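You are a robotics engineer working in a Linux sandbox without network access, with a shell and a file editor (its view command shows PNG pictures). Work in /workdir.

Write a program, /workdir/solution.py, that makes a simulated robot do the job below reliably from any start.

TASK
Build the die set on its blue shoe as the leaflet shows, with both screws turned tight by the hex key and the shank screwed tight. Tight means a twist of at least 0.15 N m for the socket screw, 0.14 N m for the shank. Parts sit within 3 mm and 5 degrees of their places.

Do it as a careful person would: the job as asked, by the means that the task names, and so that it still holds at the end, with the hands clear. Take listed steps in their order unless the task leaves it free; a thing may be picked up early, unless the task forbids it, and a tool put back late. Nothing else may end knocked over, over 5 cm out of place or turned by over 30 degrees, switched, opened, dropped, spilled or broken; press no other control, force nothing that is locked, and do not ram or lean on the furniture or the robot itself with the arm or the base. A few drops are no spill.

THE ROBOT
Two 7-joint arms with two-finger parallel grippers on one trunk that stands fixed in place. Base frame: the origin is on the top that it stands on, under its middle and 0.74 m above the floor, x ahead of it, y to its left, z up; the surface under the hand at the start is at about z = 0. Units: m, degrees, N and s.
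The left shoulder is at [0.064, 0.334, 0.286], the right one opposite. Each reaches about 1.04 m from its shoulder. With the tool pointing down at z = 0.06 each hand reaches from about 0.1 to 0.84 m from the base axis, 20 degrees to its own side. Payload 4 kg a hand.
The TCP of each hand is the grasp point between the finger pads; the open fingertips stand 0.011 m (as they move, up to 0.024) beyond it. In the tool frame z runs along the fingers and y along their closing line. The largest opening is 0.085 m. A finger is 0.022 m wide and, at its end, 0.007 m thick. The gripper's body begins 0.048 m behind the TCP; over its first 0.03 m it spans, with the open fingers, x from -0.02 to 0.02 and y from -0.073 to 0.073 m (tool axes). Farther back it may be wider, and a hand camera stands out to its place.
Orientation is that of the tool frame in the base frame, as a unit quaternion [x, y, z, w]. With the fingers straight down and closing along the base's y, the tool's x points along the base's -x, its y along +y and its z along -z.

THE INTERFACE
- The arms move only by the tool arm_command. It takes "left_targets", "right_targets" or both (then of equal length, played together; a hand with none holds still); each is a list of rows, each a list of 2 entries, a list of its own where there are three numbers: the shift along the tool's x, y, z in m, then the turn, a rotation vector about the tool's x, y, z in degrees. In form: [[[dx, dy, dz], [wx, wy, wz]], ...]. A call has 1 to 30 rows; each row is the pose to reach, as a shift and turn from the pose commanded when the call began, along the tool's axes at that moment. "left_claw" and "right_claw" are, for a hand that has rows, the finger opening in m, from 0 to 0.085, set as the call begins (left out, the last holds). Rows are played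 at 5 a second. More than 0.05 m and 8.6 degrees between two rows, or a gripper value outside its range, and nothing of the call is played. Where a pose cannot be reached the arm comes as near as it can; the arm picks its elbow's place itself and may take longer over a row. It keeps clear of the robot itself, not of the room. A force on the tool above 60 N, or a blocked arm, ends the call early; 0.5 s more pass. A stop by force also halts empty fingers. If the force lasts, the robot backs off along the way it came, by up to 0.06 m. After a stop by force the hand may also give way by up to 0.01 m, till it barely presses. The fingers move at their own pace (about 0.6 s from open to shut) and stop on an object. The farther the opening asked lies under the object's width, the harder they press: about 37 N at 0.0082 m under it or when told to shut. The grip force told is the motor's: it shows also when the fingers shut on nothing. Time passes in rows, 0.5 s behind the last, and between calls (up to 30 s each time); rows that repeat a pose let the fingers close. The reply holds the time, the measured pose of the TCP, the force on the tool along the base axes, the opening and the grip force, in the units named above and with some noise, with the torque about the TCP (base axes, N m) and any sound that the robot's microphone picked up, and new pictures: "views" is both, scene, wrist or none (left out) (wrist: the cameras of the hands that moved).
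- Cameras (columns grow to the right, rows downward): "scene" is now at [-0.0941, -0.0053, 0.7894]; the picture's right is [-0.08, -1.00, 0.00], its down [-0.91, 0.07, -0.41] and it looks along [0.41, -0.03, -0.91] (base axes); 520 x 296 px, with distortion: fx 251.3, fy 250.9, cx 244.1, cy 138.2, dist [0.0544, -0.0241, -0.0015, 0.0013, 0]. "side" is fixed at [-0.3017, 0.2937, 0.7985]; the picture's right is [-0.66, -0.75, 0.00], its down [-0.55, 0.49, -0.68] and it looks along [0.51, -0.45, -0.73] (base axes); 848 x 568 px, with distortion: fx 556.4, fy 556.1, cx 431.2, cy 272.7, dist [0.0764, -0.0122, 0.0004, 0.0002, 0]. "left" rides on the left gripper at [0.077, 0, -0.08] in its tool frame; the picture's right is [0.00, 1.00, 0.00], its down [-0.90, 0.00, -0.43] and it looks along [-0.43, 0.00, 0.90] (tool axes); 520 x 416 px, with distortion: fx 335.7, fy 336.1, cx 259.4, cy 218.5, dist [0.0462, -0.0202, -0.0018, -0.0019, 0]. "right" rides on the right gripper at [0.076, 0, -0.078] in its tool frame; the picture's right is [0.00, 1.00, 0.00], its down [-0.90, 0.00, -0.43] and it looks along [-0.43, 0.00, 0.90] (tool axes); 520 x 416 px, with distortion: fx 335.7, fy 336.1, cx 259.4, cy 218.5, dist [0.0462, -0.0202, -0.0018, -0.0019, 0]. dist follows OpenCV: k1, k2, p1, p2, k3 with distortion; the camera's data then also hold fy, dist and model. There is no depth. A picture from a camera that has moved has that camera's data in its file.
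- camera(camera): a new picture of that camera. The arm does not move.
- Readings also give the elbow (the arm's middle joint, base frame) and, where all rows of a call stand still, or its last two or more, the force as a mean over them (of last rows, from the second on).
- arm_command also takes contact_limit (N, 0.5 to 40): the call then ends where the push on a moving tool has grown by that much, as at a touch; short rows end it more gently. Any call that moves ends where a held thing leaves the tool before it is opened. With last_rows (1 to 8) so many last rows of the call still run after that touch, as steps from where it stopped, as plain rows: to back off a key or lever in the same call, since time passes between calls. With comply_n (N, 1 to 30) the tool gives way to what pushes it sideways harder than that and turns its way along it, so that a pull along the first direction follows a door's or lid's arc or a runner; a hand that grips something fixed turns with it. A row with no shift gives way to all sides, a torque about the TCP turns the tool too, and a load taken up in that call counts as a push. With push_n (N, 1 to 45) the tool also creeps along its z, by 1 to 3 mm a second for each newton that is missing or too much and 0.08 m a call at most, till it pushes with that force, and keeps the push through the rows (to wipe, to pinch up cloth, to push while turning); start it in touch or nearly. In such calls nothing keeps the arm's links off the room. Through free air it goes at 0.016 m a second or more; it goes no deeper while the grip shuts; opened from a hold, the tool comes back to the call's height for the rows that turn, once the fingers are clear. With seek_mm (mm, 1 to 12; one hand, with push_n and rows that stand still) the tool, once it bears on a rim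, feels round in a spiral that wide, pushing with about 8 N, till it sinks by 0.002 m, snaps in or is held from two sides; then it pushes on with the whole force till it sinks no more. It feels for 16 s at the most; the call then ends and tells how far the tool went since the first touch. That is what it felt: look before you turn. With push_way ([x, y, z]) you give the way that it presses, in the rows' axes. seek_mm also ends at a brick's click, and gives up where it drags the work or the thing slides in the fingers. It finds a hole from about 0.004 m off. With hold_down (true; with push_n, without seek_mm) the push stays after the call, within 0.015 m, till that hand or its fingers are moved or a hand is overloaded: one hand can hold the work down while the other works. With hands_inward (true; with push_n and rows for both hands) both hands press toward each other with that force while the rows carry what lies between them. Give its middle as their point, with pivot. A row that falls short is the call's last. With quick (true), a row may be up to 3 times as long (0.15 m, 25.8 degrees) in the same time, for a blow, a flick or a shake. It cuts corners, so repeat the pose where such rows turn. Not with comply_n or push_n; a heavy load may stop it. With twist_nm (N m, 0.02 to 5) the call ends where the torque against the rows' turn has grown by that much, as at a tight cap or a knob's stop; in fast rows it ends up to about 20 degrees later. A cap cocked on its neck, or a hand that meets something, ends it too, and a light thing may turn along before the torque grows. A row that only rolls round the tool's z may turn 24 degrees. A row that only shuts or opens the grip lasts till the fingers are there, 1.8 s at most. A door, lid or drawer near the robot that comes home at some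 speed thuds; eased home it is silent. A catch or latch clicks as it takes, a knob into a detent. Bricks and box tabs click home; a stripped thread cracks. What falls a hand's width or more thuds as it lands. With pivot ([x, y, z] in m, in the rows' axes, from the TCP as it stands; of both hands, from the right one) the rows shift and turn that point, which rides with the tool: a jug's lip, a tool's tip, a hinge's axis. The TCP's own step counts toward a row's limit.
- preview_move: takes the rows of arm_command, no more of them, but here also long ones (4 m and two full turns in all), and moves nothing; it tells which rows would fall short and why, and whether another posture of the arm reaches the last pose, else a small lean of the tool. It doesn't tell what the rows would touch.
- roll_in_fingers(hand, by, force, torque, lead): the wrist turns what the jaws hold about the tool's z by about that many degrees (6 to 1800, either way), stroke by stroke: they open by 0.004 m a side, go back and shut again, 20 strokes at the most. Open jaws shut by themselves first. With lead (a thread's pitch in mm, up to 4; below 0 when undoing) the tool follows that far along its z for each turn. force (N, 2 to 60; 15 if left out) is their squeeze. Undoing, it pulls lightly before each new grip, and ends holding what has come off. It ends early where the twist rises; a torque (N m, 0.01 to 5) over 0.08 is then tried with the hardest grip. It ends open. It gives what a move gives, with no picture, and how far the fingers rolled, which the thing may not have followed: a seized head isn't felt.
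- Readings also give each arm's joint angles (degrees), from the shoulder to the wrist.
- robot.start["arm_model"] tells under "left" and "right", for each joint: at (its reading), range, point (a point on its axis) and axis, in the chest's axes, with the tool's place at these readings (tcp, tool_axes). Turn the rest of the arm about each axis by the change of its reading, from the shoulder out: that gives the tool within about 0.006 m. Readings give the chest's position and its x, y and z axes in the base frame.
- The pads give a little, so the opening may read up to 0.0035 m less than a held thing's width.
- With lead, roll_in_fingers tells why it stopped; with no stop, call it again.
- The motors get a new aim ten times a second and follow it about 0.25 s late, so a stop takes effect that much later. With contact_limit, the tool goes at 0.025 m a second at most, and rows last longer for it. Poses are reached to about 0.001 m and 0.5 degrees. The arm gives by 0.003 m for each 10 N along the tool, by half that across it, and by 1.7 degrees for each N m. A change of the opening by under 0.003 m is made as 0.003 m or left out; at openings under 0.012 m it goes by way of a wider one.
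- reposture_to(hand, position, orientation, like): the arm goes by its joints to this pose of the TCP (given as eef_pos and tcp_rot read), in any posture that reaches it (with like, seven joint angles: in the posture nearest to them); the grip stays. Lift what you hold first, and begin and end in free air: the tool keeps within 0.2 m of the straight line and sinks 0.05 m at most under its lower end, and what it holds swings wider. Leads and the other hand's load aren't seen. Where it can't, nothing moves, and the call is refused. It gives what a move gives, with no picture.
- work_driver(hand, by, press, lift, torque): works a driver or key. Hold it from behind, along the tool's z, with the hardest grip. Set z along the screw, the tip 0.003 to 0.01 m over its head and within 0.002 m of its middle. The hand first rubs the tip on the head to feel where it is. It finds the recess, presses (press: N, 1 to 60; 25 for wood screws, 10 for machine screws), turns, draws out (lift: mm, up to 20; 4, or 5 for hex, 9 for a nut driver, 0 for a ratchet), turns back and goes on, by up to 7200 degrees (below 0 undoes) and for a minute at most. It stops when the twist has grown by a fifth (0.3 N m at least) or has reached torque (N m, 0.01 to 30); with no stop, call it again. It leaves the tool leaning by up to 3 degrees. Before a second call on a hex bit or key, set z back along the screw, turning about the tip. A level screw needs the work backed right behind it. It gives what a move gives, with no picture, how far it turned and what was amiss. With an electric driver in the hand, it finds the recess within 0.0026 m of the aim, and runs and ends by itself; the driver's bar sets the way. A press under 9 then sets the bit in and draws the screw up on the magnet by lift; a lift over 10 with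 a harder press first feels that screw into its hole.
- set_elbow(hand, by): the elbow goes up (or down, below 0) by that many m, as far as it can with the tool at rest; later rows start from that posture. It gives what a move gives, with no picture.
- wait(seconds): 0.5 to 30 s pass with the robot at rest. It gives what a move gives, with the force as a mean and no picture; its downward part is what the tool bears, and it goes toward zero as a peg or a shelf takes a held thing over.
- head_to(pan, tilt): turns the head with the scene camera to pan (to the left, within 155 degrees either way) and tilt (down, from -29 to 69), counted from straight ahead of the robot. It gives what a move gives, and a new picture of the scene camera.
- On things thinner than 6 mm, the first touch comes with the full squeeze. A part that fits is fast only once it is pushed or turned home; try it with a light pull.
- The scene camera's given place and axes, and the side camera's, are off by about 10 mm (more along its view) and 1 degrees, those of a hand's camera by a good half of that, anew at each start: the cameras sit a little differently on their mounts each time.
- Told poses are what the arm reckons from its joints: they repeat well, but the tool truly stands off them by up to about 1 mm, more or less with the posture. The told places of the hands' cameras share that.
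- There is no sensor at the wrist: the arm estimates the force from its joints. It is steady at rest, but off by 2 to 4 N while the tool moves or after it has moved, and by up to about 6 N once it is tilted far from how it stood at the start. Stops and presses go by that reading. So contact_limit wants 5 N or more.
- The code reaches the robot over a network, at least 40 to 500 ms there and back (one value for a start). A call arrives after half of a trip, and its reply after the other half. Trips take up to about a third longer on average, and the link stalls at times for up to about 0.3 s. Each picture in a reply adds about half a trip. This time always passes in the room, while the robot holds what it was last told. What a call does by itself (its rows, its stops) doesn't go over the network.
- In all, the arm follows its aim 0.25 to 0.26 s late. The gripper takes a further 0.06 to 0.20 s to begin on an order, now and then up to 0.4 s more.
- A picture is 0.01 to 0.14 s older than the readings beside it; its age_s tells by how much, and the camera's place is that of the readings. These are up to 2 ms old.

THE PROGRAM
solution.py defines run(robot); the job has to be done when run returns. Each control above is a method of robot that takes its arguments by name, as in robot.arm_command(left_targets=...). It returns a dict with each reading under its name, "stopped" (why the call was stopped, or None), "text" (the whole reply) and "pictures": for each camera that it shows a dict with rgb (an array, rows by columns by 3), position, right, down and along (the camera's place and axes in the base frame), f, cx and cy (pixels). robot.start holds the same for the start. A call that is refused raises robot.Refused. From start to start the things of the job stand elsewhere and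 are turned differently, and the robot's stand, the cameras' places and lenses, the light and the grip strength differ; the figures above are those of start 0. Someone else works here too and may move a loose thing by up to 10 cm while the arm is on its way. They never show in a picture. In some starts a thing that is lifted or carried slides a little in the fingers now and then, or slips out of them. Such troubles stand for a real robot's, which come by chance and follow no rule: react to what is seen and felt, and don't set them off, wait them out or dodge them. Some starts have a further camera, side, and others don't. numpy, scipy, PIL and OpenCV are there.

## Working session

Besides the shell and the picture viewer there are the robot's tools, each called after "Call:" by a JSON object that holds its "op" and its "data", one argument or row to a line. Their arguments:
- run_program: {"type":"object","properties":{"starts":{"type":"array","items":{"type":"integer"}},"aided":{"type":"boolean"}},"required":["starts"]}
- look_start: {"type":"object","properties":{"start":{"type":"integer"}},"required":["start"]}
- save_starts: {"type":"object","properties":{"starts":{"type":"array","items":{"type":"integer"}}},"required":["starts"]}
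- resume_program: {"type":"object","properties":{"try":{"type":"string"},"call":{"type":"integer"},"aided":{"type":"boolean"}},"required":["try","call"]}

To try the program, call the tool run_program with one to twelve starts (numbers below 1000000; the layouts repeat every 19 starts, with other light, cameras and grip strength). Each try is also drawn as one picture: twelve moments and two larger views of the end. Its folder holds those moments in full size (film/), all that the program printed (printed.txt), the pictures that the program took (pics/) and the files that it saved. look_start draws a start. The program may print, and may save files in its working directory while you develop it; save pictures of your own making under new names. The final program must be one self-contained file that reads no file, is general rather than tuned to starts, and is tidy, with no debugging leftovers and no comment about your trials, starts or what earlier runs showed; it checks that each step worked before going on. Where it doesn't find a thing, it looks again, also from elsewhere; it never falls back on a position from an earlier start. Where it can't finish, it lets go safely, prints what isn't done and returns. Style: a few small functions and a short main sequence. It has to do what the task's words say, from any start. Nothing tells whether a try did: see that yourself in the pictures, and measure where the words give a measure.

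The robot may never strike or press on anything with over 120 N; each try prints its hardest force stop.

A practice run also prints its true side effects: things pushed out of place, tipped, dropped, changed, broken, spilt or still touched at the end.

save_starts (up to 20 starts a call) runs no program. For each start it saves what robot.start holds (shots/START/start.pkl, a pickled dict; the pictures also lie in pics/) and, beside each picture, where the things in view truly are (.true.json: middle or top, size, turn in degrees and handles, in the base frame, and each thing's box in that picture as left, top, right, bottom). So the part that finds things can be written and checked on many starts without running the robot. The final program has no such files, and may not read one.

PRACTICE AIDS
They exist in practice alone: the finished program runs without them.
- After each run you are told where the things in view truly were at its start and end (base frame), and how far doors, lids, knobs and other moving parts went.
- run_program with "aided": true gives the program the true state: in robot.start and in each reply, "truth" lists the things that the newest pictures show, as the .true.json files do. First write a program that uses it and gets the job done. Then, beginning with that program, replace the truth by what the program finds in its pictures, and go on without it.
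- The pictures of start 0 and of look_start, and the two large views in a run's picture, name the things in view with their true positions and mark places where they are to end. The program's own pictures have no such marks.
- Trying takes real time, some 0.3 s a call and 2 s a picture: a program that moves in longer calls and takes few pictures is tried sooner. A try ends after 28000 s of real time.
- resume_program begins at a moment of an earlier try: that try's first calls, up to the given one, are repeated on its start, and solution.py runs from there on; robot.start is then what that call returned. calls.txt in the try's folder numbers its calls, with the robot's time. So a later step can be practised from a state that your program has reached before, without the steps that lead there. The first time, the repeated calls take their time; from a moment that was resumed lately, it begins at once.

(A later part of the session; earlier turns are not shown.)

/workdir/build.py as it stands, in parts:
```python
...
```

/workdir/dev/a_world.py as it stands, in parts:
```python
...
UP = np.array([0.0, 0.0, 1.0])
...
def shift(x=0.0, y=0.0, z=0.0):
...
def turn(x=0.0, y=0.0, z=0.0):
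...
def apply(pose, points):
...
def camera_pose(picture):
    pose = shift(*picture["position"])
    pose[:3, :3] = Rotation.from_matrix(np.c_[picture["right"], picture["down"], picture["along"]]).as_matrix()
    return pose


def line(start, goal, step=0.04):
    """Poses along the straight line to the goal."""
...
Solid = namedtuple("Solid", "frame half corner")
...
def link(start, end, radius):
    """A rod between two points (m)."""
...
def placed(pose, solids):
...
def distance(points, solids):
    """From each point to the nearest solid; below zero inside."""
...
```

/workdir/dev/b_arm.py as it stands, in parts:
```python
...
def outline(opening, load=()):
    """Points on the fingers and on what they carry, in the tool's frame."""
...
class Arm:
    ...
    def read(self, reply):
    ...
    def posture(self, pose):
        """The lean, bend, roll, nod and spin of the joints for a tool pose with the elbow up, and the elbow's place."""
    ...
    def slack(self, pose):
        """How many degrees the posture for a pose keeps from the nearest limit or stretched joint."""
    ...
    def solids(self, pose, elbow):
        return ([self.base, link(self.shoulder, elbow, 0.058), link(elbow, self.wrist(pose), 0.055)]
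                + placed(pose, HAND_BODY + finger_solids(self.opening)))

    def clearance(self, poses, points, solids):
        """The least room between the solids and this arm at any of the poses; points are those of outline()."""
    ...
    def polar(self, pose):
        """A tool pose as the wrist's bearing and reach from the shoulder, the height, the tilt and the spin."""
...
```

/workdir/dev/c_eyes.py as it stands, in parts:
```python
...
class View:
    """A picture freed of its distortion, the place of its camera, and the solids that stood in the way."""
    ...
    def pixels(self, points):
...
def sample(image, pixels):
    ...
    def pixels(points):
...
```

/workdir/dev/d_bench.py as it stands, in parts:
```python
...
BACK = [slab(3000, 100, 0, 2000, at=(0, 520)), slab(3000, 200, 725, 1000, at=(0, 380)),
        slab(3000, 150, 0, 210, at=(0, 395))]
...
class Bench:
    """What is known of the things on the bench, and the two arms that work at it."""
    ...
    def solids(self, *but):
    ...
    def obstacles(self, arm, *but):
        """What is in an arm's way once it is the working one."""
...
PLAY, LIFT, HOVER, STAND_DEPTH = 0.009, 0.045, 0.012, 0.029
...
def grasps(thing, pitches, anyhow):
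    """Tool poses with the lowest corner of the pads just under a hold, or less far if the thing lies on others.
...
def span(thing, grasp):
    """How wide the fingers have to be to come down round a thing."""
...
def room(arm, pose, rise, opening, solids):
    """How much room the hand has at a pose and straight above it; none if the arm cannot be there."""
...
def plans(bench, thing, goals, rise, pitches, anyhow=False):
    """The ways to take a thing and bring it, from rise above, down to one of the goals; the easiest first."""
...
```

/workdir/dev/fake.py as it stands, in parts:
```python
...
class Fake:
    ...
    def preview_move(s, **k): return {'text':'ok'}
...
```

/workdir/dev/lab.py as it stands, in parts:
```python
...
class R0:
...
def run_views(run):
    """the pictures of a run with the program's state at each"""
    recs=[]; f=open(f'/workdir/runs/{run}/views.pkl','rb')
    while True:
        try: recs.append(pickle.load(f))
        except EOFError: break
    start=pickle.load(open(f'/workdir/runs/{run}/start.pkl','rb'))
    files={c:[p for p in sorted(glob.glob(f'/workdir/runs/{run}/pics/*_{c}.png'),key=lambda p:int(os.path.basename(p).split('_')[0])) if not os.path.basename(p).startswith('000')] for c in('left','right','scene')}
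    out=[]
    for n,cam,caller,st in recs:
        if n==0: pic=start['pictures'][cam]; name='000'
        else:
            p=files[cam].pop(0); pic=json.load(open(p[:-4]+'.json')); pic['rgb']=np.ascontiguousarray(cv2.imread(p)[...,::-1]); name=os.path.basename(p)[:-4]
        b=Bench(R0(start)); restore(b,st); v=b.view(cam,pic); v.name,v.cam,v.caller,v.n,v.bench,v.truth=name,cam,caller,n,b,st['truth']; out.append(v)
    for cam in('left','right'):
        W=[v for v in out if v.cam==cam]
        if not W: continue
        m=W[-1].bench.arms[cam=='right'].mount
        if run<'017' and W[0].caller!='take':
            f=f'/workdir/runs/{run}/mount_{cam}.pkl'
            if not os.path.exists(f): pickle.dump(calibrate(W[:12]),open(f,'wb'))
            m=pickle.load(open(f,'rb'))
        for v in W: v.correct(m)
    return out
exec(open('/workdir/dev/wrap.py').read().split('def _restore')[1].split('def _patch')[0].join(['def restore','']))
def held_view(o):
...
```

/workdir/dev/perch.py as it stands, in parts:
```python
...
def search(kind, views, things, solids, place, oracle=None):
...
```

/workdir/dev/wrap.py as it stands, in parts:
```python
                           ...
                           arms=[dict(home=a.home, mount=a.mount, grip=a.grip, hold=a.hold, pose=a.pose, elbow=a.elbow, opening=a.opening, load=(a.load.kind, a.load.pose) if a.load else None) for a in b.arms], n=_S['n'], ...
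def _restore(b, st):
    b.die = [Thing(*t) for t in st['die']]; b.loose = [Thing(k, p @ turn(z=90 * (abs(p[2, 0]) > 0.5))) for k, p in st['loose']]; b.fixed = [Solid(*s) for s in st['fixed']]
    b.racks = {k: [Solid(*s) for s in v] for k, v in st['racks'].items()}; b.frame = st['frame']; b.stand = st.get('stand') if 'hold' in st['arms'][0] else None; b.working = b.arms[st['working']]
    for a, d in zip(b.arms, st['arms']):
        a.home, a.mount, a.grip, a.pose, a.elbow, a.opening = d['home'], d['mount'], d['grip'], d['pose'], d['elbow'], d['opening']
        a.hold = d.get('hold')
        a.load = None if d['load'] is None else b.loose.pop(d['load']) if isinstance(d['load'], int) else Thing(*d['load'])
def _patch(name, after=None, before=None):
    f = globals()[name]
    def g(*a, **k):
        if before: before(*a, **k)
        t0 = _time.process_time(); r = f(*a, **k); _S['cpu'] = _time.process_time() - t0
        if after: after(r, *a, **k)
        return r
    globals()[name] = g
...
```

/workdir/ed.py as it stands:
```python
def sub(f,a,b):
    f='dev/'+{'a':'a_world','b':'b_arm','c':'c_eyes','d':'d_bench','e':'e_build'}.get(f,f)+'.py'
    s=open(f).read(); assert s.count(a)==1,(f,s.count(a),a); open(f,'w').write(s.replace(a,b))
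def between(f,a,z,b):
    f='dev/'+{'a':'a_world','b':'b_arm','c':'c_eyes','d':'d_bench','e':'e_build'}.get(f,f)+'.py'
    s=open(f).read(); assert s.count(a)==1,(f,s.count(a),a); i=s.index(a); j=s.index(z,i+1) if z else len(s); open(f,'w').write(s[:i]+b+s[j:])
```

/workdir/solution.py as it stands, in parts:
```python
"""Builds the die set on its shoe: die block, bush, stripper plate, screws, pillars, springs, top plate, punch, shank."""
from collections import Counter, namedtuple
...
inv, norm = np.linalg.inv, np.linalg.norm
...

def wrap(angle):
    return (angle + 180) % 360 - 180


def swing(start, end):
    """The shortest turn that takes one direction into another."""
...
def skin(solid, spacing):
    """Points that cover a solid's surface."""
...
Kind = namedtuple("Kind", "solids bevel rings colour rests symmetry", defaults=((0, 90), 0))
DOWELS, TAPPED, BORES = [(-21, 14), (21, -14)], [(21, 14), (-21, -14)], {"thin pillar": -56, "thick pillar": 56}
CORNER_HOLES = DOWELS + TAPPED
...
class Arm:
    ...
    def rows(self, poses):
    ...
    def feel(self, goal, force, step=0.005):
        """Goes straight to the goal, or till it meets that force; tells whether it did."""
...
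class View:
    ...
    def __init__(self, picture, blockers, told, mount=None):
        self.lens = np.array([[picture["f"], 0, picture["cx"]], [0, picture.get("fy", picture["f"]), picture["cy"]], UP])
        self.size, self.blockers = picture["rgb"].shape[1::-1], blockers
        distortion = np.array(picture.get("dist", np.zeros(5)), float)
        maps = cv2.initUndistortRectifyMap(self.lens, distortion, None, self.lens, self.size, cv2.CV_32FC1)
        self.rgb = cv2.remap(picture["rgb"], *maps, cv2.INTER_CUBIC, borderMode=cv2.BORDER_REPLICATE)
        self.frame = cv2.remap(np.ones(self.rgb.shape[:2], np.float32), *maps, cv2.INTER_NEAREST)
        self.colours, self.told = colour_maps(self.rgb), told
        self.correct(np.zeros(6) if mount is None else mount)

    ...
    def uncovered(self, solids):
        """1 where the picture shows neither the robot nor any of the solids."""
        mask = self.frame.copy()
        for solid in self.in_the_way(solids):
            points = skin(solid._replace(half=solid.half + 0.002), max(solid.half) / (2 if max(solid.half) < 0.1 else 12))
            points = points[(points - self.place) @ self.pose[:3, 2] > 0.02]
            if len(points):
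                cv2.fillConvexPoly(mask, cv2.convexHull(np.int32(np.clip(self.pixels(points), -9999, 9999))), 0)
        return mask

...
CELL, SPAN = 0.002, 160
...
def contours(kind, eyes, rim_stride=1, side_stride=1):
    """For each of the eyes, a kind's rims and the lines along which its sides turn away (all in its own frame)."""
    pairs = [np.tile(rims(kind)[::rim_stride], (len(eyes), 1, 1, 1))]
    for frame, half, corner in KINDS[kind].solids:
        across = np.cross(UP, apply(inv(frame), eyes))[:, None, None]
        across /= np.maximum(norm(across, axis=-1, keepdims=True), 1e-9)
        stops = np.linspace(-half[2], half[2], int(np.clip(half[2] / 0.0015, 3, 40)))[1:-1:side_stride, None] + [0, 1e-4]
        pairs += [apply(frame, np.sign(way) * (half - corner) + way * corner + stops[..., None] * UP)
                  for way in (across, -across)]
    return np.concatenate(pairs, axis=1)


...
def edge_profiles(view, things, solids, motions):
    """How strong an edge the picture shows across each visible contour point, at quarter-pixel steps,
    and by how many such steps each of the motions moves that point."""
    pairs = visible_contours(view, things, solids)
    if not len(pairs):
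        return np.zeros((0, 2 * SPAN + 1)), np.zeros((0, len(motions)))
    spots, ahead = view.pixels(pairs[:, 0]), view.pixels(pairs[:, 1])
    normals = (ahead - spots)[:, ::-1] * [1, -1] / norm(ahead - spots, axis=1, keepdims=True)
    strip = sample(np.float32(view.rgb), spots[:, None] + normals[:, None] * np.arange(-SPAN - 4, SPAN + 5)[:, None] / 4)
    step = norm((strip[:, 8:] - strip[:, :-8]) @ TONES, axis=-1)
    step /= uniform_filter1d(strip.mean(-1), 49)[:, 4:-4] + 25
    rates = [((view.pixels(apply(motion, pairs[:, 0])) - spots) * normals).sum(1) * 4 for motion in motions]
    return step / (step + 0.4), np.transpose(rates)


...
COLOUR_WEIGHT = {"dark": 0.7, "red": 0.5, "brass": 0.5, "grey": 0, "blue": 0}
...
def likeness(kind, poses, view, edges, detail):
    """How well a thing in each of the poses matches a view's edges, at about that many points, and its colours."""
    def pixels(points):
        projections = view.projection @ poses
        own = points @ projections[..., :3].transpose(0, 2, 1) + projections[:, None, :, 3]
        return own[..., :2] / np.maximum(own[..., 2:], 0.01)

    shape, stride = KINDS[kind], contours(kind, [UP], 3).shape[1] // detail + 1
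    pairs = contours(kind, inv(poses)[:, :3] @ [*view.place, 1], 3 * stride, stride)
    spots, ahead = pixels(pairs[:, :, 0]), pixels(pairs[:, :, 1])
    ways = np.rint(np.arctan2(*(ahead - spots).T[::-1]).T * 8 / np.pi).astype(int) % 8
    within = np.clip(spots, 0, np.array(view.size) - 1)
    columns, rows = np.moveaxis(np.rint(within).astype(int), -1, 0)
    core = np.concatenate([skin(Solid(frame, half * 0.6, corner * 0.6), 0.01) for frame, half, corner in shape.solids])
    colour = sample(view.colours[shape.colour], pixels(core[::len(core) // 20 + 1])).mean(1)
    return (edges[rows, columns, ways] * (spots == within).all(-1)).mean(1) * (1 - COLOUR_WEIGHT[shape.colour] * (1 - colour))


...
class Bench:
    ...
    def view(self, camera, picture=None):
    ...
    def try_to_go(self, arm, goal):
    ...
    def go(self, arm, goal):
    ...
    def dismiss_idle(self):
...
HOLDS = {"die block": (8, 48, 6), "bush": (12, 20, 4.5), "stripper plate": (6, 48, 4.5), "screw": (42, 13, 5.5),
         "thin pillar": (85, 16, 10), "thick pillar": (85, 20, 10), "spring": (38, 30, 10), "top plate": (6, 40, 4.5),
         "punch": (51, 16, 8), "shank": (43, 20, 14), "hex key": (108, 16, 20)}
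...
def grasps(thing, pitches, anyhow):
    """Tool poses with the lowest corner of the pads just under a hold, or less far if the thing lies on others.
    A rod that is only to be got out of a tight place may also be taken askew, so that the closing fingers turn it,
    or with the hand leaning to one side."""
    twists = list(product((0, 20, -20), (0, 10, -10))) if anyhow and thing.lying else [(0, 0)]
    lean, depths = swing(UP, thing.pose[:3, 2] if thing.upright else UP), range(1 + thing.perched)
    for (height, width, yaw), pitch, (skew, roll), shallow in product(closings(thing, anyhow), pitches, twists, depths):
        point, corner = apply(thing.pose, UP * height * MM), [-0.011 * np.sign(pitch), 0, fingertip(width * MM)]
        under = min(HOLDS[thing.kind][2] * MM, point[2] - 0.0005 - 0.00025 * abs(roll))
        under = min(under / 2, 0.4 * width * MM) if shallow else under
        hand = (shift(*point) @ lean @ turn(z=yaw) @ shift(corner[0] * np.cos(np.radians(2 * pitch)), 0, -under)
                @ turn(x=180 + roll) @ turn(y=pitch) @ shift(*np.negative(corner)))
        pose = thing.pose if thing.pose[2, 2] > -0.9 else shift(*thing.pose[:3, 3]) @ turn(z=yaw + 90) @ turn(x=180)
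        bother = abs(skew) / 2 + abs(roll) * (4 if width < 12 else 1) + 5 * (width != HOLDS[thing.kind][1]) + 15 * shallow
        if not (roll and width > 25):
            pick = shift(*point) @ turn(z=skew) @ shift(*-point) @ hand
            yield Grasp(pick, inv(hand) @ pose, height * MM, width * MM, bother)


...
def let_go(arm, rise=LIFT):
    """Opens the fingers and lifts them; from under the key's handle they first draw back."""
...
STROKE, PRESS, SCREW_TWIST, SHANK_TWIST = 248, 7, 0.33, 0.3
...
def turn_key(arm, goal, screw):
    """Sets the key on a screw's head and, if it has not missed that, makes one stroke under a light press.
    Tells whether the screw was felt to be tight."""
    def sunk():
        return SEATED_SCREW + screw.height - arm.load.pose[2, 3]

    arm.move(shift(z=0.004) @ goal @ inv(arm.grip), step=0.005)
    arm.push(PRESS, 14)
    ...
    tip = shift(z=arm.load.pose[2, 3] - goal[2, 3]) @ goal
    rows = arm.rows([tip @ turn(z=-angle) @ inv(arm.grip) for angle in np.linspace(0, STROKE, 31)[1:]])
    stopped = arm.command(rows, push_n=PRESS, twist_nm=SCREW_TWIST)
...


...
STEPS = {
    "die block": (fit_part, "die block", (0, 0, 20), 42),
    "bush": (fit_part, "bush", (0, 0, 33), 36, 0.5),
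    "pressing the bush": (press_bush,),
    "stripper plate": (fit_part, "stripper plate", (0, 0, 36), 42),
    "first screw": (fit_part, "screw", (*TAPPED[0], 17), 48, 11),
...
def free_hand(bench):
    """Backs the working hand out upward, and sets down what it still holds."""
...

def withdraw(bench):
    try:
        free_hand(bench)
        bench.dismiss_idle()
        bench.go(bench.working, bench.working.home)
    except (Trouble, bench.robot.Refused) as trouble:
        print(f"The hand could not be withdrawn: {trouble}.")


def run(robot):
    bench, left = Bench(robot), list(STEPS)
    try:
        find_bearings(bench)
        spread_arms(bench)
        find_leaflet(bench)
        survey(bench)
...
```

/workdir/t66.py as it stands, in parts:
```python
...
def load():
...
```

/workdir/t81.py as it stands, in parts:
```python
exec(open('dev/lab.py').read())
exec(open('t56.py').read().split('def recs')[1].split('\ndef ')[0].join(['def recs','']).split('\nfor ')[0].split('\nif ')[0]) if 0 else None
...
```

```bash
cd /workdir; cat > t82.py <<'EOF'
exec(open('dev/lab.py').read())
run=sys.argv[1]
st=pickle.load(open(f'runs/{run}/state_tightening_the_screws.pkl','rb'))
start=pickle.load(open(f'runs/{run}/start.pkl','rb'))
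b=Bench(R0(start)); restore(b,st)
for a in b.arms:
    if distance(a.shoulder, placed(b.frame, BACK[:1])) < 0.5: a.winding=130
    print(a.name,a.winding,a.polar(a.home),a.home[:3,3],a.opening)
print('working',b.working.name)
key=[t for t in b.loose if t.kind=='hex key'][0]
screw=[t for t in b.die if t.kind=='screw'][0]
pose=shift(*screw.pose[:3,3]+UP*screw.height)
goals=[pose@turn(z=y) for y in range(0,360,20)]
for g in grasps(key,(0,),False):
    for a in b.arms:
        S=b.obstacles(a,key); op=span(key,g)+PLAY
        print(a.name,'slack',round(a.slack(g.pick),1),np.round(a.posture(g.pick)[0]),'room',round(1000*room(a,g.pick,LIFT,op,S),1))
        if a.slack(g.pick)>2:
            poses=line(shift(z=LIFT+0.01)@g.pick,g.pick,0.015)
            print([(i,round(1000*a.clearance(poses,outline(op),[s]),1)) for i,s in enumerate(S) if a.clearance(poses,outline(op),[s])<0.012], len(b.fixed), len(b.solids(key)))
print([(p.arm.name) for p,c in islice(plans(b,key,goals,HOVER+0.005,(0,)),5)])
EOF
python3 t82.py 026_start77; sed -n '/\[5[12][0-9] /p' runs/026_start69/log.txt | cut -c1-330
```

```text
left 168 [69.967  0.38   0.32   0.131  0.188  0.083] [0.189 0.686 0.32 ] 0.0218
right 130 [19.946  0.381  0.319  0.152  0.206  0.203] [ 0.417 -0.199  0.319] 0.0853
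working left
left slack 42.3 [40. 85. -0. 55. 49.] room -19.2
[(33, np.float64(-14.8)), (34, np.float64(-19.2))] 7 33
right slack -21.3 [  -1.  154.    0.   27. -151.] room 0.0
left slack 37.1 [  40.   85.    0.   55. -131.] room 1.8
[(34, np.float64(1.8))] 7 33
right slack -10.7 [ -1. 154.  -0.  27.  29.] room 0.0
['left']
[514 984s]   shows line_up shoe edge [25.9 25.9] moved [0.2 0.1] -0.1 err [-0.3  0.  -0. ] tilt 0 yaw -0.4
[515 984s]   grip err [ 1.3  3.  -0.2] tilt 3 yaw 0.5 fits [28.8 21.7] CORRECTED foot [ 1.6 -6.4 -0.5] [3.4 0.7 0. ] -> err [-0.2  0.3  0.1] tilt 3 yaw 0.5 tip [  4.1  -9.1 105.9] lean 4.9
[521 996s]   shows line_up shoe edge [26.7 26.4] moved [ 0.2 -0.2] 0.0 err [-0.6 -0.2 -0. ] tilt 0 yaw -0.4
[522 996s]   grip err [-0.  -0.2  0.5] tilt 0 yaw -0.1 fits [27.6 27.6]  tip [  4.1  -9.1 105.9] lean 4.9
[524 1004s]   arm_comm r push_n=7 z=163.2 F=[-2.1  0.1  7. ] w=16.4 load [-22.8 -13.8  56.9] tilt 0.3 
[525 1004s] REFUSED arm_command row 1 steps farther than a row can; nothing moved
[526 1005s]   arm_comm r right_c=0.0 z=163.2 F=[-2.   0.1  6.9] w=16.4  
```

```bash
cd /workdir; python3 - <<'EOF'
from ed import *
sub('e','for angle in np.linspace(0, STROKE, 31)[1:]])','for angle in np.linspace(4, STROKE, 30)])')
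EOF
python3 build.py final; cat >> solution.py <<'EOF'

import pickle
exec(open('/workdir/dev/wrap.py').read().split('def _restore')[1].split('def _patch')[0].join(['def restore','']))
def run(robot):
    now=robot.start
    class R: pass
    r=R(); r.start=pickle.load(open('/workdir/runs/026_start77/start.pkl','rb')); r.preview_move=robot.preview_move; r.arm_command=robot.arm_command; r.set_elbow=robot.set_elbow
    b=Bench(r); restore(b,pickle.load(open('/workdir/runs/026_start77/state_tightening_the_screws.pkl','rb')))
    L,Rr=b.arms; L.read(now); Rr.read(now)
    key=[t for t in b.loose if t.kind=='hex key'][0]
    g=[g for g in grasps(key,(0,),False)][1]
    other=Rr.solids(Rr.pose,Rr.posture(Rr.pose)[1])
    far=shift(0.05,0.05,0.05)@g.pick
    print(b.try_to_go(L,far), Rr.elbow, Rr.posture(Rr.pose)[1])
    for dz in (0.0,0.045,0.09):
      for way in ([-0.03,-0.13],[0.03,-0.13]):
        way=np.array(way)/norm(way)
        poses=[shift(*way*d,dz)@g.pick for d in np.arange(-0.03,0.055,0.003)]
        text=robot.preview_move(left_targets=L.rows(poses))['text']
        print(dz,way,text[:330].replace('\n',' '))
        print([round(1000*L.clearance([p],outline(0.025),other[:2])) for p in poses])
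EOF
```

```text
(no output)
```

Call:
{"op": "resume_program", "data": {
  "try": "026_start77",
  "call": 280
}}

```text
start 77: the program ran to its end; ended at 492 s after 10 calls; force stops 0; side effects: none; picture: runs/027_start77/film.png
truly, at the start (base frame, m): thin pillar middle [0.096, -0.038, 0.056], turned -135.0 degrees; thick pillar middle [0.068, -0.066, 0.056], turned -135.0 degrees; die block middle [0.422, 0.13, 0.008], turned 126.0 degrees; die bush middle [0.365, 0.068, 0.008], turned -43.0 degrees; stripper plate middle [0.287, 0.374, 0.006], turned -54.0 degrees; die spring middle [0.485, 0.23, 0.025], turned -168.0 degrees; die spring middle [0.161, 0.257, 0.025], turned 140.0 degrees; top plate middle [0.359, 0.215, 0.01], turned -136.0 degrees; punch middle [0.326, 0.032, 0.028], turned -5.0 degrees; socket screw middle [0.083, -0.118, 0.005], turned 155.0 degrees; socket screw middle [-0.033, -0.125, 0.005], turned 131.0 degrees; shank middle [0.21, -0.169, 0.016], turned -1.0 degrees; leaflet middle [0.411, -0.228, 0.133], turned -139.0 degrees; die shoe middle [0.23, 0.053, 0.021], turned -135.0 degrees; hex key middle [0.098, -0.199, 0.063], turned -135.0 degrees; tool oil spray can middle [0.805, 0.112, 0.1], turned -138.0 degrees
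truly, at the end (base frame, m): thin pillar middle [0.096, -0.038, 0.056], turned -135.0 degrees; thick pillar middle [0.068, -0.066, 0.056], turned -135.0 degrees; die block middle [0.23, 0.053, 0.028], turned 45.0 degrees; die bush middle [0.23, 0.053, 0.028], turned -64.0 degrees; stripper plate middle [0.23, 0.053, 0.042], turned 45.0 degrees; die spring middle [0.485, 0.23, 0.025], turned -168.0 degrees; die spring middle [0.161, 0.257, 0.025], turned 140.0 degrees; top plate middle [0.359, 0.215, 0.01], turned -136.0 degrees; punch middle [0.326, 0.032, 0.028], turned -5.0 degrees; socket screw middle [0.225, 0.028, 0.04], turned 34.0 degrees; socket screw middle [0.235, 0.078, 0.04], turned -5.0 degrees; shank middle [0.21, -0.169, 0.016], turned -1.0 degrees; hex key middle [0.098, -0.199, 0.063], turned -135.0 degrees; leaflet middle [0.411, -0.228, 0.133], turned -139.0 degrees; die shoe middle [0.23, 0.053, 0.021], turned -135.0 degrees; carton middle [0.231, -0.464, 0.025], turned -134.0 degrees
 other arm; short by 0.006 m and 0.0 degrees; no clear posture reaches the last pose from here; it does with the tool turned by [-21.0, -21.0, 0.0] degrees about the base axes)
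[35, 32, 29, 26, 23, 20, 17, 14, 11, 8, 5, 2, -1, -4, -7, -10, -13, -16, -19, -22, -25, -28, -31, -34, -37, -39, -42, -45, -48]
0.0 [ 0.22485951 -0.9743912 ] left hand would fall short: row 22, 23, 24, 25, 26, 27, 28, 29 (row 22: the arm would meet the other arm; short by 0.005 m and 0.0 degrees; no clear posture reaches the last pose from here; it does with the tool turned by [-15.0, 0.0, 0.0] degrees about the base axes)
[34, 31, 28, 25, 22, 19, 16, 13, 11, 8, 5, 2, -1, -4, -6, -9, -12, -15, -18, -20, -23, -26, -28, -31, -34, -36, -39, -41, -44]
0.045 [-0.22485951 -0.9743912 ] left hand would fall short: row 19, 20, 21, 22, 23, 24, 25, 26, 27, 28, 29 (row 19: the arm would meet the other arm; short by 0.005 m and 0.0 degrees; no clear posture reaches the last pose from here; it does with the tool turned by [-21.0, -21.0, 0.0] degrees about the base axes)
[31, 28, 25, 22, 19, 16, 13, 10, 7, 4, 2, -1, -4, -7, -10, -13, -16, -19, -22, -25, -28, -31, -34, -36, -39, -42, -45, -48, -51]
0.045 [ 0.22485951 -0.9743912 ] left hand would fall short: row 20, 21, 22, 23, 24, 25, 26, 27, 28, 29 (row 20: the arm would meet the other arm; short by 0.004 m and 0.0 degrees; no clear posture reaches the last pose from here; it does with the tool turned by [-15.0, 0.0, 0.0] degrees about the base axes)
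[31, 28, 25, 22, 19, 16, 13, 10, 7, 4, 2, -1, -4, -7, -10, -13, -16, -19, -21, -24, -27, -30, -33, -35, -38, -41, -44, -46, -49]
0.09 [-0.22485951 -0.9743912 ] left hand would fall short: row 18, 19, 20, 21, 22, 23, 24, 25, 26, 27, 28, 29 (row 18: the arm would meet the other arm; short by 0.003 m and 0.0 degrees; no clear posture reaches the last pose from here; it does with the tool turned by [-21.0, -21.0, 0.0] degrees about the base axes)
[28, 25, 22, 19, 16, 13, 10, 7, 4, 2, -1, -4, -7, -10, -13, -16, -19, -22, -24, -27, -30, -33, -36, -38, -41, -44, -47, -50, -52]
0.09 [ 0.22485951 -0.9743912 ] left hand would fall short: row 20, 21, 22, 23, 24, 25, 26, 27, 28, 29 (row 20: the arm would meet the other arm; short by 0.006 m and 0.0 degrees; no clear posture reaches the last pose from here; it does with the tool turned by [-11.0, 11.0, 0.0] degrees about the base axes)
[28, 25, 22, 19, 16, 13, 10, 7, 5, 2, -1, -4, -7, -10, -13, -16, -19, -22, -25, -28, -31, -33, -36, -39, -42, -45, -48, -50, -53]
```

```bash
cd /workdir; python3 - <<'EOF'
from ed import *
sub('b','link(self.shoulder, elbow, 0.058), link(elbow','link(self.shoulder, elbow, 0.046), link(elbow')
EOF
python3 t82.py 026_start77 | tail -6; cat > t83.py <<'EOF'
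import glob,re,sys
for f in sorted(glob.glob(f'runs/{sys.argv[1]}_*/log.txt')):
    out=[]; on=False
    for l in open(f):
        if '== tightening' in l: on=True
        elif '==' in l: on=False
        if not on: continue
        if 'twist_n' in l:
            z=re.search(r'load \[ *\S+ +\S+ +([\d.]+) *\] tilt ([\d.]+)',l); T=re.search(r'T=(\S+)',l).group(1)
            out.append((f"{float(z.group(1)):.0f}" if z else '?')+(f'!{T}' if 'torque' in l else ''))
        elif 'push_n=7' in l and float(re.search(r'load \[ *\S+ +\S+ +([\d.]+)',l).group(1))<49.5: out.append('MISS')
        elif 'choose' in l: out.append('TAKE')
        elif 'TROUBLE' in l or 'REFUSED' in l: out.append('<'+l.split('] ')[1].strip()[:40]+'>')
        elif 'CORRECTED' in l:
            m=re.search(r'lean ([\d.]+)',l)
            if float(m.group(1))>4: out.append(f'(lean {m.group(1)})')
    print(f[5:16],' '.join(out))
EOF
python3 t83.py 026
```

```text
[(33, np.float64(-14.8)), (34, np.float64(-7.2))] 7 33
right slack -21.3 [  -1.  154.    0.   27. -151.] room 0.0
left slack 37.1 [  40.   85.    0.   55. -131.] room 13.8
[] 7 33
right slack -10.7 [ -1. 154.  -0.  27.  29.] room 0.0
['left']
026_start55 TAKE 61 57 56 55 55 54 53 52 51 51!0.16 51!0.04 62 57 56 56 (lean 4.2) (lean 4.3) 60 55 54 53 52 51 51!0.12 51!0.08
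026_start63 TAKE 61 57 56 61 (lean 4.3) (lean 4.5) 56 54 53 52 52 52 51!0.21 52!0.17 58 57 56 (lean 5.5) (lean 5.9) 55 54 54 53 (lean 5.9) (lean 5.9) 52 51 51!0.01 52!-0.07
026_start64 TAKE 58 58 57 56 55 54 54 (lean 4.1) (lean 4.1) 53 (lean 4.1) (lean 4.5) 52 52!-0.18 54!0.07 59 58 57 56 55 54 54 53 52 52!-0.08 53!0.00 (lean 6.9) (lean 6.8)
026_start65 TAKE 58 57 56 56 55 54 53 52 52 51!-0.07 52!-0.20 59 58 57 57 56 55 54 53 52 52!-0.14 53!-0.08 (lean 4.1)
026_start66 TAKE 61 61 60 56 54 54 (lean 4.9) (lean 5.8) (lean 9.4) (lean 10.0) (lean 13.2) (lean 15.3) (lean 15.1) (lean 18.0) (lean 18.0) (lean 17.7) (lean 18.0) TAKE 53 52 51 (lean 4.1) (lean 5.0) (lean 8.4) (lean 8.6) 51!-0.04 (lean 4.1) (lean 8.7) (lean 8.7) 52!0.08 52!0.02 (lean 4.3) 51!0.10 (lean 4.3) (lean 4.5) (lean 4.1) TAKE 62 61 60 (lean 5.2) (lean 6.2) (lean 6.6) 58 58 54 (lean 4.1) 53 52 52 51!0.04 53!0.14 <TROUBLE the hex key slipped out of the f>
026_start67 TAKE 62 61 61 56 56 55 54 53 52 52!0.19 52!0.17 58 62 57 56 55 55 54 53 52 52!0.13 52!0.15
026_start68 TAKE 58 57 56 55 55 54 53 52 51 51!0.01 52!0.07 60 57 (lean 4.4) 57 56 55 54 53 53 52 52!0.00 52!-0.08
026_start69 TAKE 58 (lean 5.1) (lean 5.1) 57 56 61 59 54 (lean 8.2) (lean 7.6) 53 52 (lean 5.2) (lean 5.4) 57 (lean 4.6) (lean 4.4) 52 51!0.16 52!0.21 (lean 4.8) (lean 4.6) 59 58 57 (lean 4.9) <REFUSED arm_command row 1 steps farther > (lean 5.6) (lean 5.6) TAKE 55 59 (lean 5.3) (lean 5.5) 58 (lean 5.7) (lean 12.1) (lean 16.4) (lean 18.5) (lean 18.6) (lean 18.2) TAKE 57 52 52 51!0.19 52!0.24
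026_start70 TAKE 58 57 56 55 55 53 53 52 51 51!-0.06 51!-0.01 62 57 56 55 55 54 53 52 51 51!0.03 52!0.02
026_start73 TAKE 58 58 57 56 55 54 53 52 52 52!0.06 53!0.19 58 57 56 56 55 54 53 52 51 51!0.20 52!0.12
026_start76 TAKE 62 62 57 56 56 55 54 53 52 52!0.04 52!0.14 59 58 57 56 56 (lean 4.5) 55 55 53 53 52!0.00 54!0.08
026_start77 TAKE <TROUBLE the hex key cannot be reached> TAKE <TROUBLE the hex key cannot be reached> TAKE <TROUBLE the hex key cannot be reached> TAKE <TROUBLE the hex key cannot be reached> TAKE <TROUBLE the hex key cannot be reached> TAKE <TROUBLE the hex key cannot be reached> TAKE <TROUBLE the hex key cannot be reached> <TROUBLE the hex key cannot be reached>
```

```bash
cd /workdir; grep -h -i -o -E "sound[^|]{0,60}" runs/02[1-6]_*/log.txt | sort | uniq -c | sort -rn | head; grep -l -i crack runs/02*/log.txt; cat > t84.py <<'EOF'
exec(open('dev/lab.py').read())
ims=[]
for s in (55,63,64,66,68,69,76,77):
    run=f'026_start{s}'
    recs=[]; f=open(f'runs/{run}/views.pkl','rb')
    for _ in range(27): recs.append(pickle.load(f))
    start=pickle.load(open(f'runs/{run}/start.pkl','rb'))
    st=pickle.load(open(f'runs/{run}/state_die_block.pkl','rb'))
    sheet=Solid(*st['fixed'][-1])
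    W,H=630,445
    u,v=np.meshgrid(np.linspace(-1,1,W),np.linspace(1,-1,H))
    pts=apply(sheet.frame,np.stack([u*sheet.half[0],0*u,v*sheet.half[2]],-1).reshape(-1,3)).reshape(H,W,3)
    best=None
    for p in sorted(glob.glob(f'runs/{run}/pics/*.png')):
        if int(os.path.basename(p).split('_')[0])>140: continue
        pic=json.load(open(p[:-4]+'.json')) if os.path.exists(p[:-4]+'.json') else None
        if not pic or 'position' not in pic: continue
        pic['rgb']=np.ascontiguousarray(cv2.imread(p)[...,::-1]); V=View(pic,[],camera_pose(pic))
        px=V.pixels(pts[::20,::20]); inside=sample(V.frame,px).mean()
        front=((pts[::20,::20]-V.place)@V.pose[:3,2]>0.05).all()
        area=cv2.contourArea(np.float32([px[0,0],px[0,-1],px[-1,-1],px[-1,0]]))
        if inside>0.93 and front and (best is None or area>best[0]): best=(area,V,p)
    im=sample(best[1].rgb,best[1].pixels(pts))[...,::-1].copy(); cv2.putText(im,str(s),(5,25),0,0.9,(0,0,255),2); ims.append(im); print(s,best[0],best[2])
cv2.imwrite('/tmp/leaf.png',np.vstack([np.hstack(ims[:3]),np.hstack(ims[3:6]),np.hstack(ims[6:]+[ims[0]*0])]))
EOF
python3 t84.py
```

```text
55 38229.87894460524 runs/026_start55/pics/000_side.png
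63 56551.39134458243 runs/026_start63/pics/000_side.png
64 63088.59108732664 runs/026_start64/pics/000_side.png
66 20553.524043116136 runs/026_start66/pics/000_side.png
68 57951.30495673514 runs/026_start68/pics/000_side.png
69 36860.653154780506 runs/026_start69/pics/000_side.png
76 33502.02972247673 runs/026_start76/pics/000_side.png
77 51097.42585593601 runs/026_start77/pics/000_side.png
```

View /tmp/leaf.png

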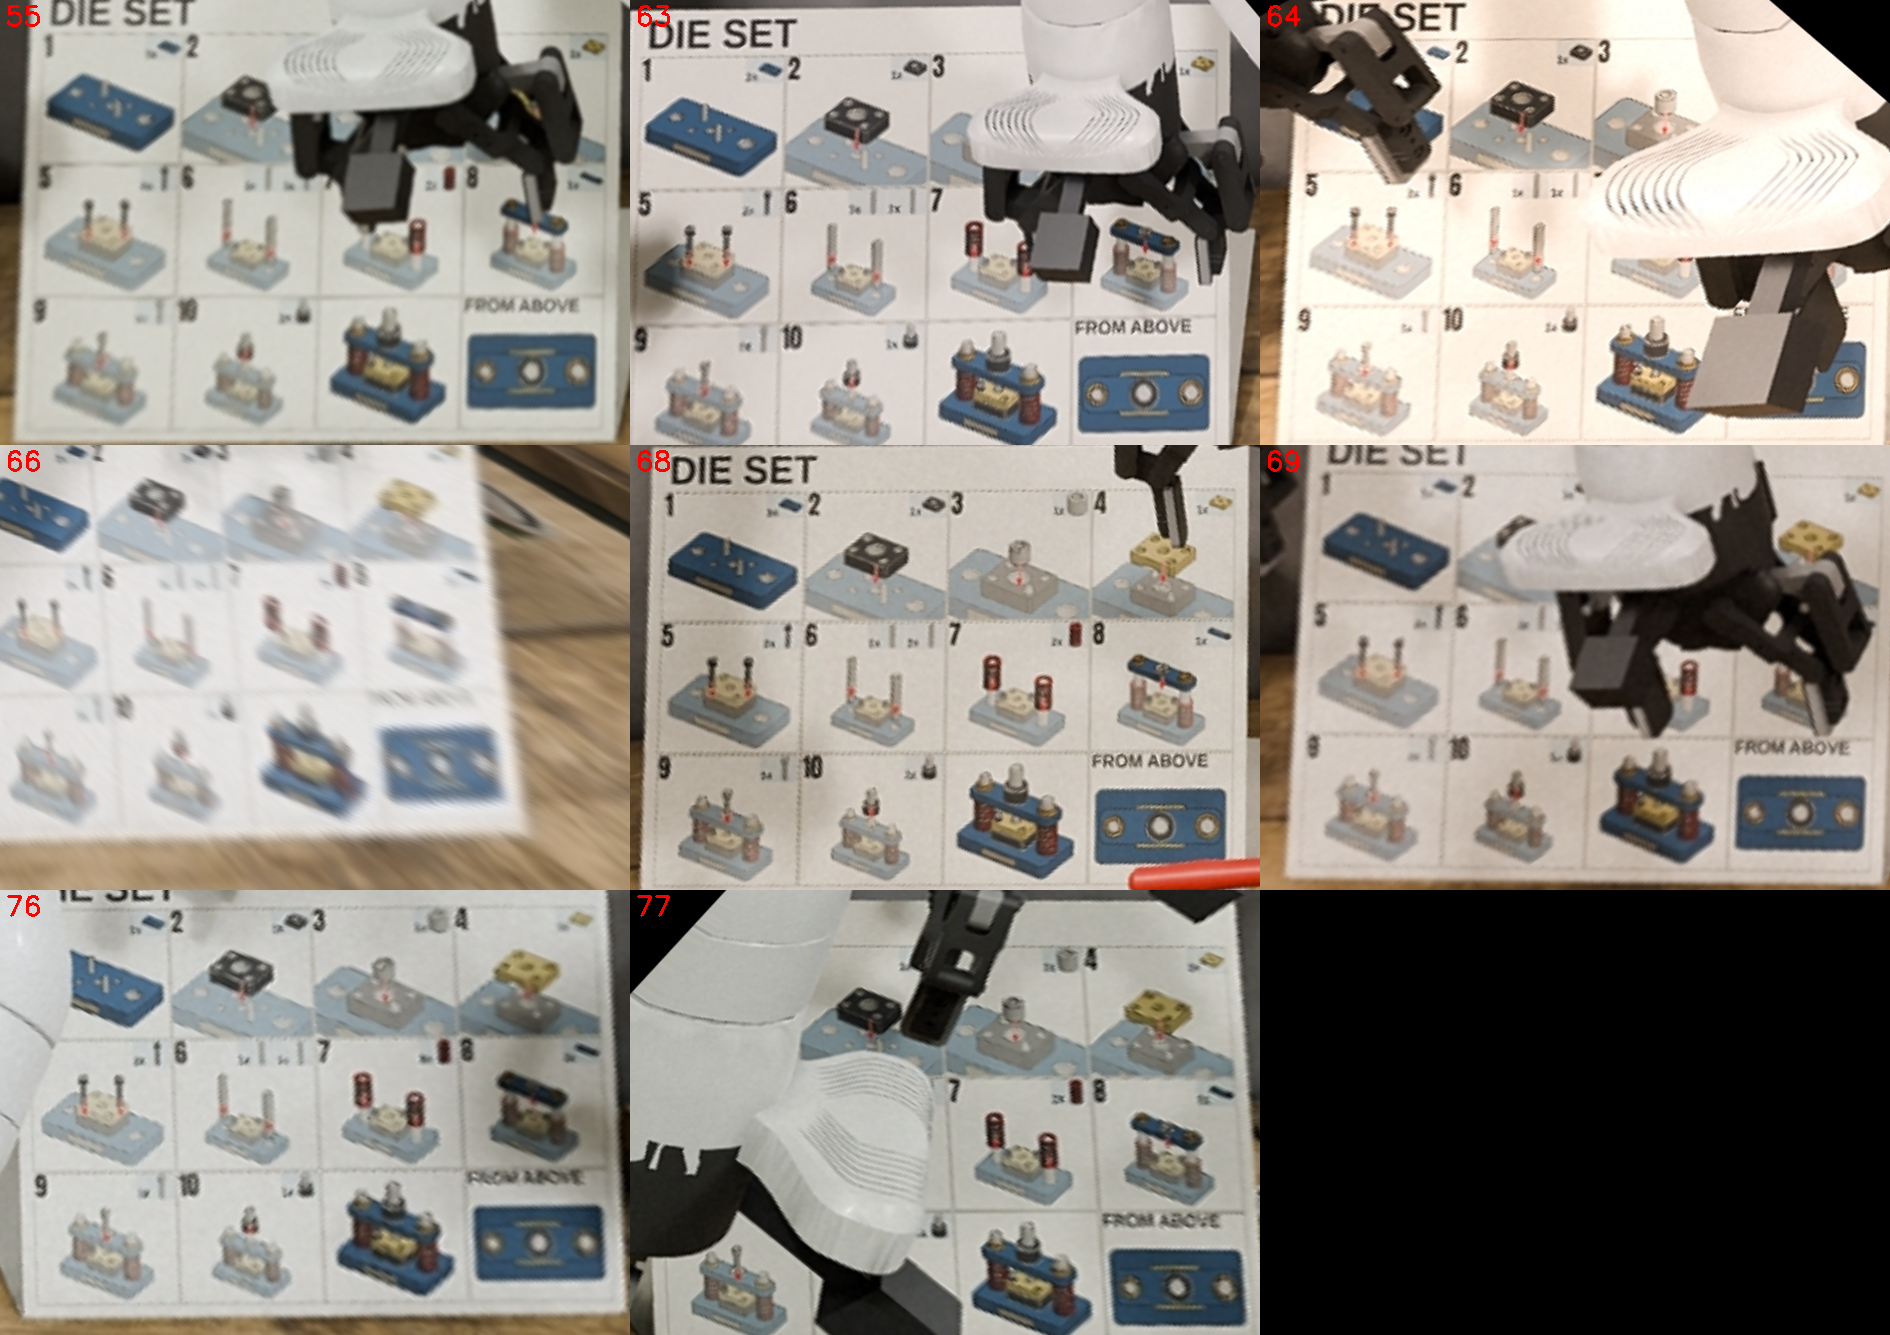

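```bash
cd /workdir; grep -h -i -o -E ".{0,30}(thud|click|crack|heard|microph).{0,40}" runs/02[1-6]_*/log.txt | sed -E 's/[0-9.]+/N/g' | sort | uniq -c | sort -rn | head -8; grep -h "roll_in" runs/026_start55/log.txt | cut -c1-420; python3 build.py final; wc solution.py; awk 'length>120{print FILENAME":"FNR": "length}' dev/[a-e]_*.py; cat > unused.py <<'EOF'
import ast,collections
src=open('solution.py').read(); T=ast.parse(src)
loads=collections.Counter(n.id for n in ast.walk(T) if isinstance(n,ast.Name) and isinstance(n.ctx,ast.Load))
attrs=collections.Counter(n.attr for n in ast.walk(T) if isinstance(n,ast.Attribute) and isinstance(n.ctx,ast.Load))
for n in T.body:
    names=[]
    if isinstance(n,(ast.FunctionDef,ast.ClassDef)): names=[n.name]
    elif isinstance(n,ast.Assign): names=[x.id for t in n.targets for x in ast.walk(t) if isinstance(x,ast.Name)]
    elif isinstance(n,(ast.Import,ast.ImportFrom)): names=[a.asname or a.name for a in n.names]
    for k in names:
        if not loads[k]: print('unused',k)
    if isinstance(n,ast.ClassDef):
        for m in n.body:
            if isinstance(m,ast.FunctionDef) and not attrs[m.name] and m.name!='__init__': print('unused method',m.name)
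for n in ast.walk(T):
    if isinstance(n,ast.Attribute) and isinstance(n.ctx,ast.Store) and not attrs[n.attr]: print('unused attr',n.attr)
    if isinstance(n,ast.FunctionDef):
        L={x.id for x in ast.walk(n) if isinstance(x,ast.Name) and isinstance(x.ctx,ast.Load)}
        S={x.id for x in ast.walk(n) if isinstance(x,ast.Name) and isinstance(x.ctx,ast.Store)}|{a.arg for a in n.args.args}
        if S-L-{'_','self'}: print(n.name,'unused local',S-L-{'_'})
F=[(n.end_lineno-n.lineno+1,n.name) for n in ast.walk(T) if isinstance(n,ast.FunctionDef)]
print(len(F),sorted(F)[::-1][:12])
EOF
python3 unused.py
```

```text
      1 oad [N  N  N ] tilt N heard: thud | stopped in row N (right hand): 
      1 N  -N  N] tilt N heard: thud | stopped in row N (left hand): t
      1 N   N  N] tilt N heard: thud | stopped in row N (right hand):
      1  -N N N] tilt N heard: thud | stopped in row N (left hand): t
[705 1500s]   roll_in_ l by=1440 force=20 torque=0.3 lead=2 z=136.4 F=[-1.2  0.1  0. ] w=31.1  fingers rolled: 940.0 | strokes: 6
[706 1525s]   roll_in_ l by=1440 force=20 torque=0.3 lead=2 z=135.6 F=[ 0.7  0.5 -1.3] w=30.7  fingers rolled: 143.0 | strokes: 3 | stopped: the twist at the wrist rose to the torque asked for
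 1581 10048 79819 solution.py
dev/a_world.py:1: 121
dev/c_eyes.py:25: 121
dev/c_eyes.py:69: 122
dev/c_eyes.py:142: 121
dev/c_eyes.py:162: 121
dev/c_eyes.py:334: 126
dev/d_bench.py:222: 122
unused wrap
unused BORES
unused run
150 [(26, 'plans'), (25, 'find_fallen'), (23, 'take_stock'), (23, 'fit'), (23, 'calibrate'), (20, 'candidates'), (18, 'take_for'), (18, 'take'), (18, 'sink'), (18, 'fit_part'), (17, 'turn_key'), (17, 'line_up_key')]
```

```bash
cd /workdir; cat > p6.py <<'EOF'
from ed import *
sub('a','''"""Builds the die set on its shoe: die block, bush, stripper plate, screws, pillars, springs, top plate, punch, shank."""''',
'''"""Builds the die set on its shoe in the leaflet's order; STEPS and run() at the end give the sequence.

The hands' cameras find the parts by fitting models of their shapes to the pictures. Each part is brought over its
place, lined up by a last look, lowered by feel and then seen to sit. After a mishap the bench is looked over again.
"""''')
sub('a','''def wrap(angle):
    return (angle + 180) % 360 - 180


''','')
sub('a','''DOWELS, TAPPED, BORES = [(-21, 14), (21, -14)], [(21, 14), (-21, -14)], {"thin pillar": -56, "thick pillar": 56}''','''DOWELS, TAPPED = [(-21, 14), (21, -14)], [(21, 14), (-21, -14)]''')
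sub('c','''        self.lens = np.array([[picture["f"], 0, picture["cx"]], [0, picture.get("fy", picture["f"]), picture["cy"]], UP])
''','''        fx, fy = picture["f"], picture.get("fy", picture["f"])
        self.lens = np.array([[fx, 0, picture["cx"]], [0, fy, picture["cy"]], [0, 0, 1]])
''')
sub('c','''            points = skin(solid._replace(half=solid.half + 0.002), max(solid.half) / (2 if max(solid.half) < 0.1 else 12))
''','''            size = max(solid.half)
            points = skin(solid._replace(half=solid.half + 0.002), size / (2 if size < 0.1 else 12))
''')
sub('c','''        stops = np.linspace(-half[2], half[2], int(np.clip(half[2] / 0.0015, 3, 40)))[1:-1:side_stride, None] + [0, 1e-4]
''','''        count = int(np.clip(half[2] / 0.0015, 3, 40))
        stops = np.linspace(-half[2], half[2], count)[1:-1:side_stride, None] + [0, 1e-4]
''')
sub('c','''    strip = sample(np.float32(view.rgb), spots[:, None] + normals[:, None] * np.arange(-SPAN - 4, SPAN + 5)[:, None] / 4)
''','''    across = np.arange(-SPAN - 4, SPAN + 5)[:, None] / 4
    strip = sample(np.float32(view.rgb), spots[:, None] + normals[:, None] * across)
''')
sub('c','''    return (edges[rows, columns, ways] * (spots == within).all(-1)).mean(1) * (1 - COLOUR_WEIGHT[shape.colour] * (1 - colour))
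''','''    strength = (edges[rows, columns, ways] * (spots == within).all(-1)).mean(1)
    return strength * (1 - COLOUR_WEIGHT[shape.colour] * (1 - colour))
''')
sub('d','''        bother = abs(skew) / 2 + abs(roll) * (4 if width < 12 else 1) + 5 * (width != HOLDS[thing.kind][1]) + 15 * shallow
''','''        unusual = width != HOLDS[thing.kind][1]
        bother = abs(skew) / 2 + abs(roll) * (4 if width < 12 else 1) + 5 * unusual + 15 * shallow
''')
between('e','def withdraw(bench):','def run(robot):','''def withdraw(bench):
    """Empties the hand and sends the arms home. What finds no proper place is lowered where it is till it bears."""
    arm = bench.working
    for last_resort in (False, False, True):
        with suppress(Trouble, bench.robot.Refused):
            if last_resort and arm.load:
                arm.feel(shift(z=-0.13) @ arm.pose, 7)
                let_go(arm)
            free_hand(bench)
            bench.dismiss_idle()
            return bench.go(arm, arm.home)
    print("The arms could not be withdrawn.")


''')
EOF
python3 p6.py; python3 build.py final; python3 unused.py; awk 'length>120' solution.py; grep -h "TROUBLE" runs/01[89]_*/log.txt runs/02[0126]_*/log.txt | sed -E 's/^\[[^]]*\] //' | sort | uniq -c | sort -rn | head -50; ls -d runs/01[89]_* runs/02[0126]_* | wc -l
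```

```text
unused run
149 [(26, 'plans'), (25, 'find_fallen'), (23, 'take_stock'), (23, 'fit'), (23, 'calibrate'), (20, 'candidates'), (18, 'take_for'), (18, 'take'), (18, 'sink'), (18, 'grasps'), (18, 'fit_part'), (17, 'turn_key')]
     16 TROUBLE the left arm has no clear way
     12 TROUBLE the fingers met something on their way to the bush
      9 TROUBLE the fingers missed the screw
      8 TROUBLE the hex key cannot be reached
      7 TROUBLE the shank slipped out of the fingers
      6 TROUBLE there is no place for the screw
      6 TROUBLE the stripper plate was not found
      6 TROUBLE the stripper plate cannot be reached
      6 TROUBLE the hex key is not where it was
      5 TROUBLE the right arm was stopped in row 27 (right hand): the arm was blocked (upper arm on something outside); the commanded pose is now the measured one
      4 TROUBLE the spring slipped out of the fingers
      4 TROUBLE the hex key slipped out of the fingers
      3 TROUBLE the die block is not where it was
      3 TROUBLE the bush does not go in
      2 TROUBLE the top plate slipped out of the fingers
      2 TROUBLE the thin pillar slipped out of the fingers
      2 TROUBLE the screw is not where it was
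      2 TROUBLE the right arm was stopped in row 28 (right hand): the arm was blocked (upper arm on something outside); the commanded pose is now the measured one
      2 TROUBLE the right arm did not get there
      2 TROUBLE the fingers missed the bush
      2 TROUBLE a screw does not come tight
      1 TROUBLE the top plate is not where it was
      1 TROUBLE the thick pillar slipped out of the fingers
      1 TROUBLE the stripper plate slipped out of the fingers
      1 TROUBLE the stripper plate is not where it was
      1 TROUBLE the stripper plate does not go in
      1 TROUBLE the spring is not where it was
      1 TROUBLE the shank is not where it was
      1 TROUBLE the screw slipped out of the fingers
      1 TROUBLE the right arm was stopped in row 16 (right hand): the arm was blocked (upper arm on something outside); the commanded pose is now the measured one
      1 TROUBLE the right arm has no clear way
      1 TROUBLE the punch does not go in
      1 TROUBLE the left arm was stopped in row 3 (left hand): the arm was blocked (hand on something outside); the commanded pose is now the measured one
      1 TROUBLE the left arm did not get there
      1 TROUBLE the fingers missed the die block
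      1 TROUBLE the die block slipped out of the fingers
      1 TROUBLE the bush is not where it was
      1 TROUBLE dev stop
38
```

```bash
cd /workdir; python3 build.py dev; timeout 200 python3 plan_test.py 0 | cut -c1-300
```

```text
0 21s 2162 rows 24 views, die blo l15>15, bush r0>0, strippe r-15>-15b5.0, screw r-40>46, screw l-10>-10b20.0, screw l-30>56, hex key r0>0, POST l pitch 65 d 0.20 slack 22, home, thin pi l15>15, thick p l15>15, spring l0>-0 r6.1, spring l0>0, top pla l0>0, punch l0>-0, shank l10>10, shank l-40>66, s
```

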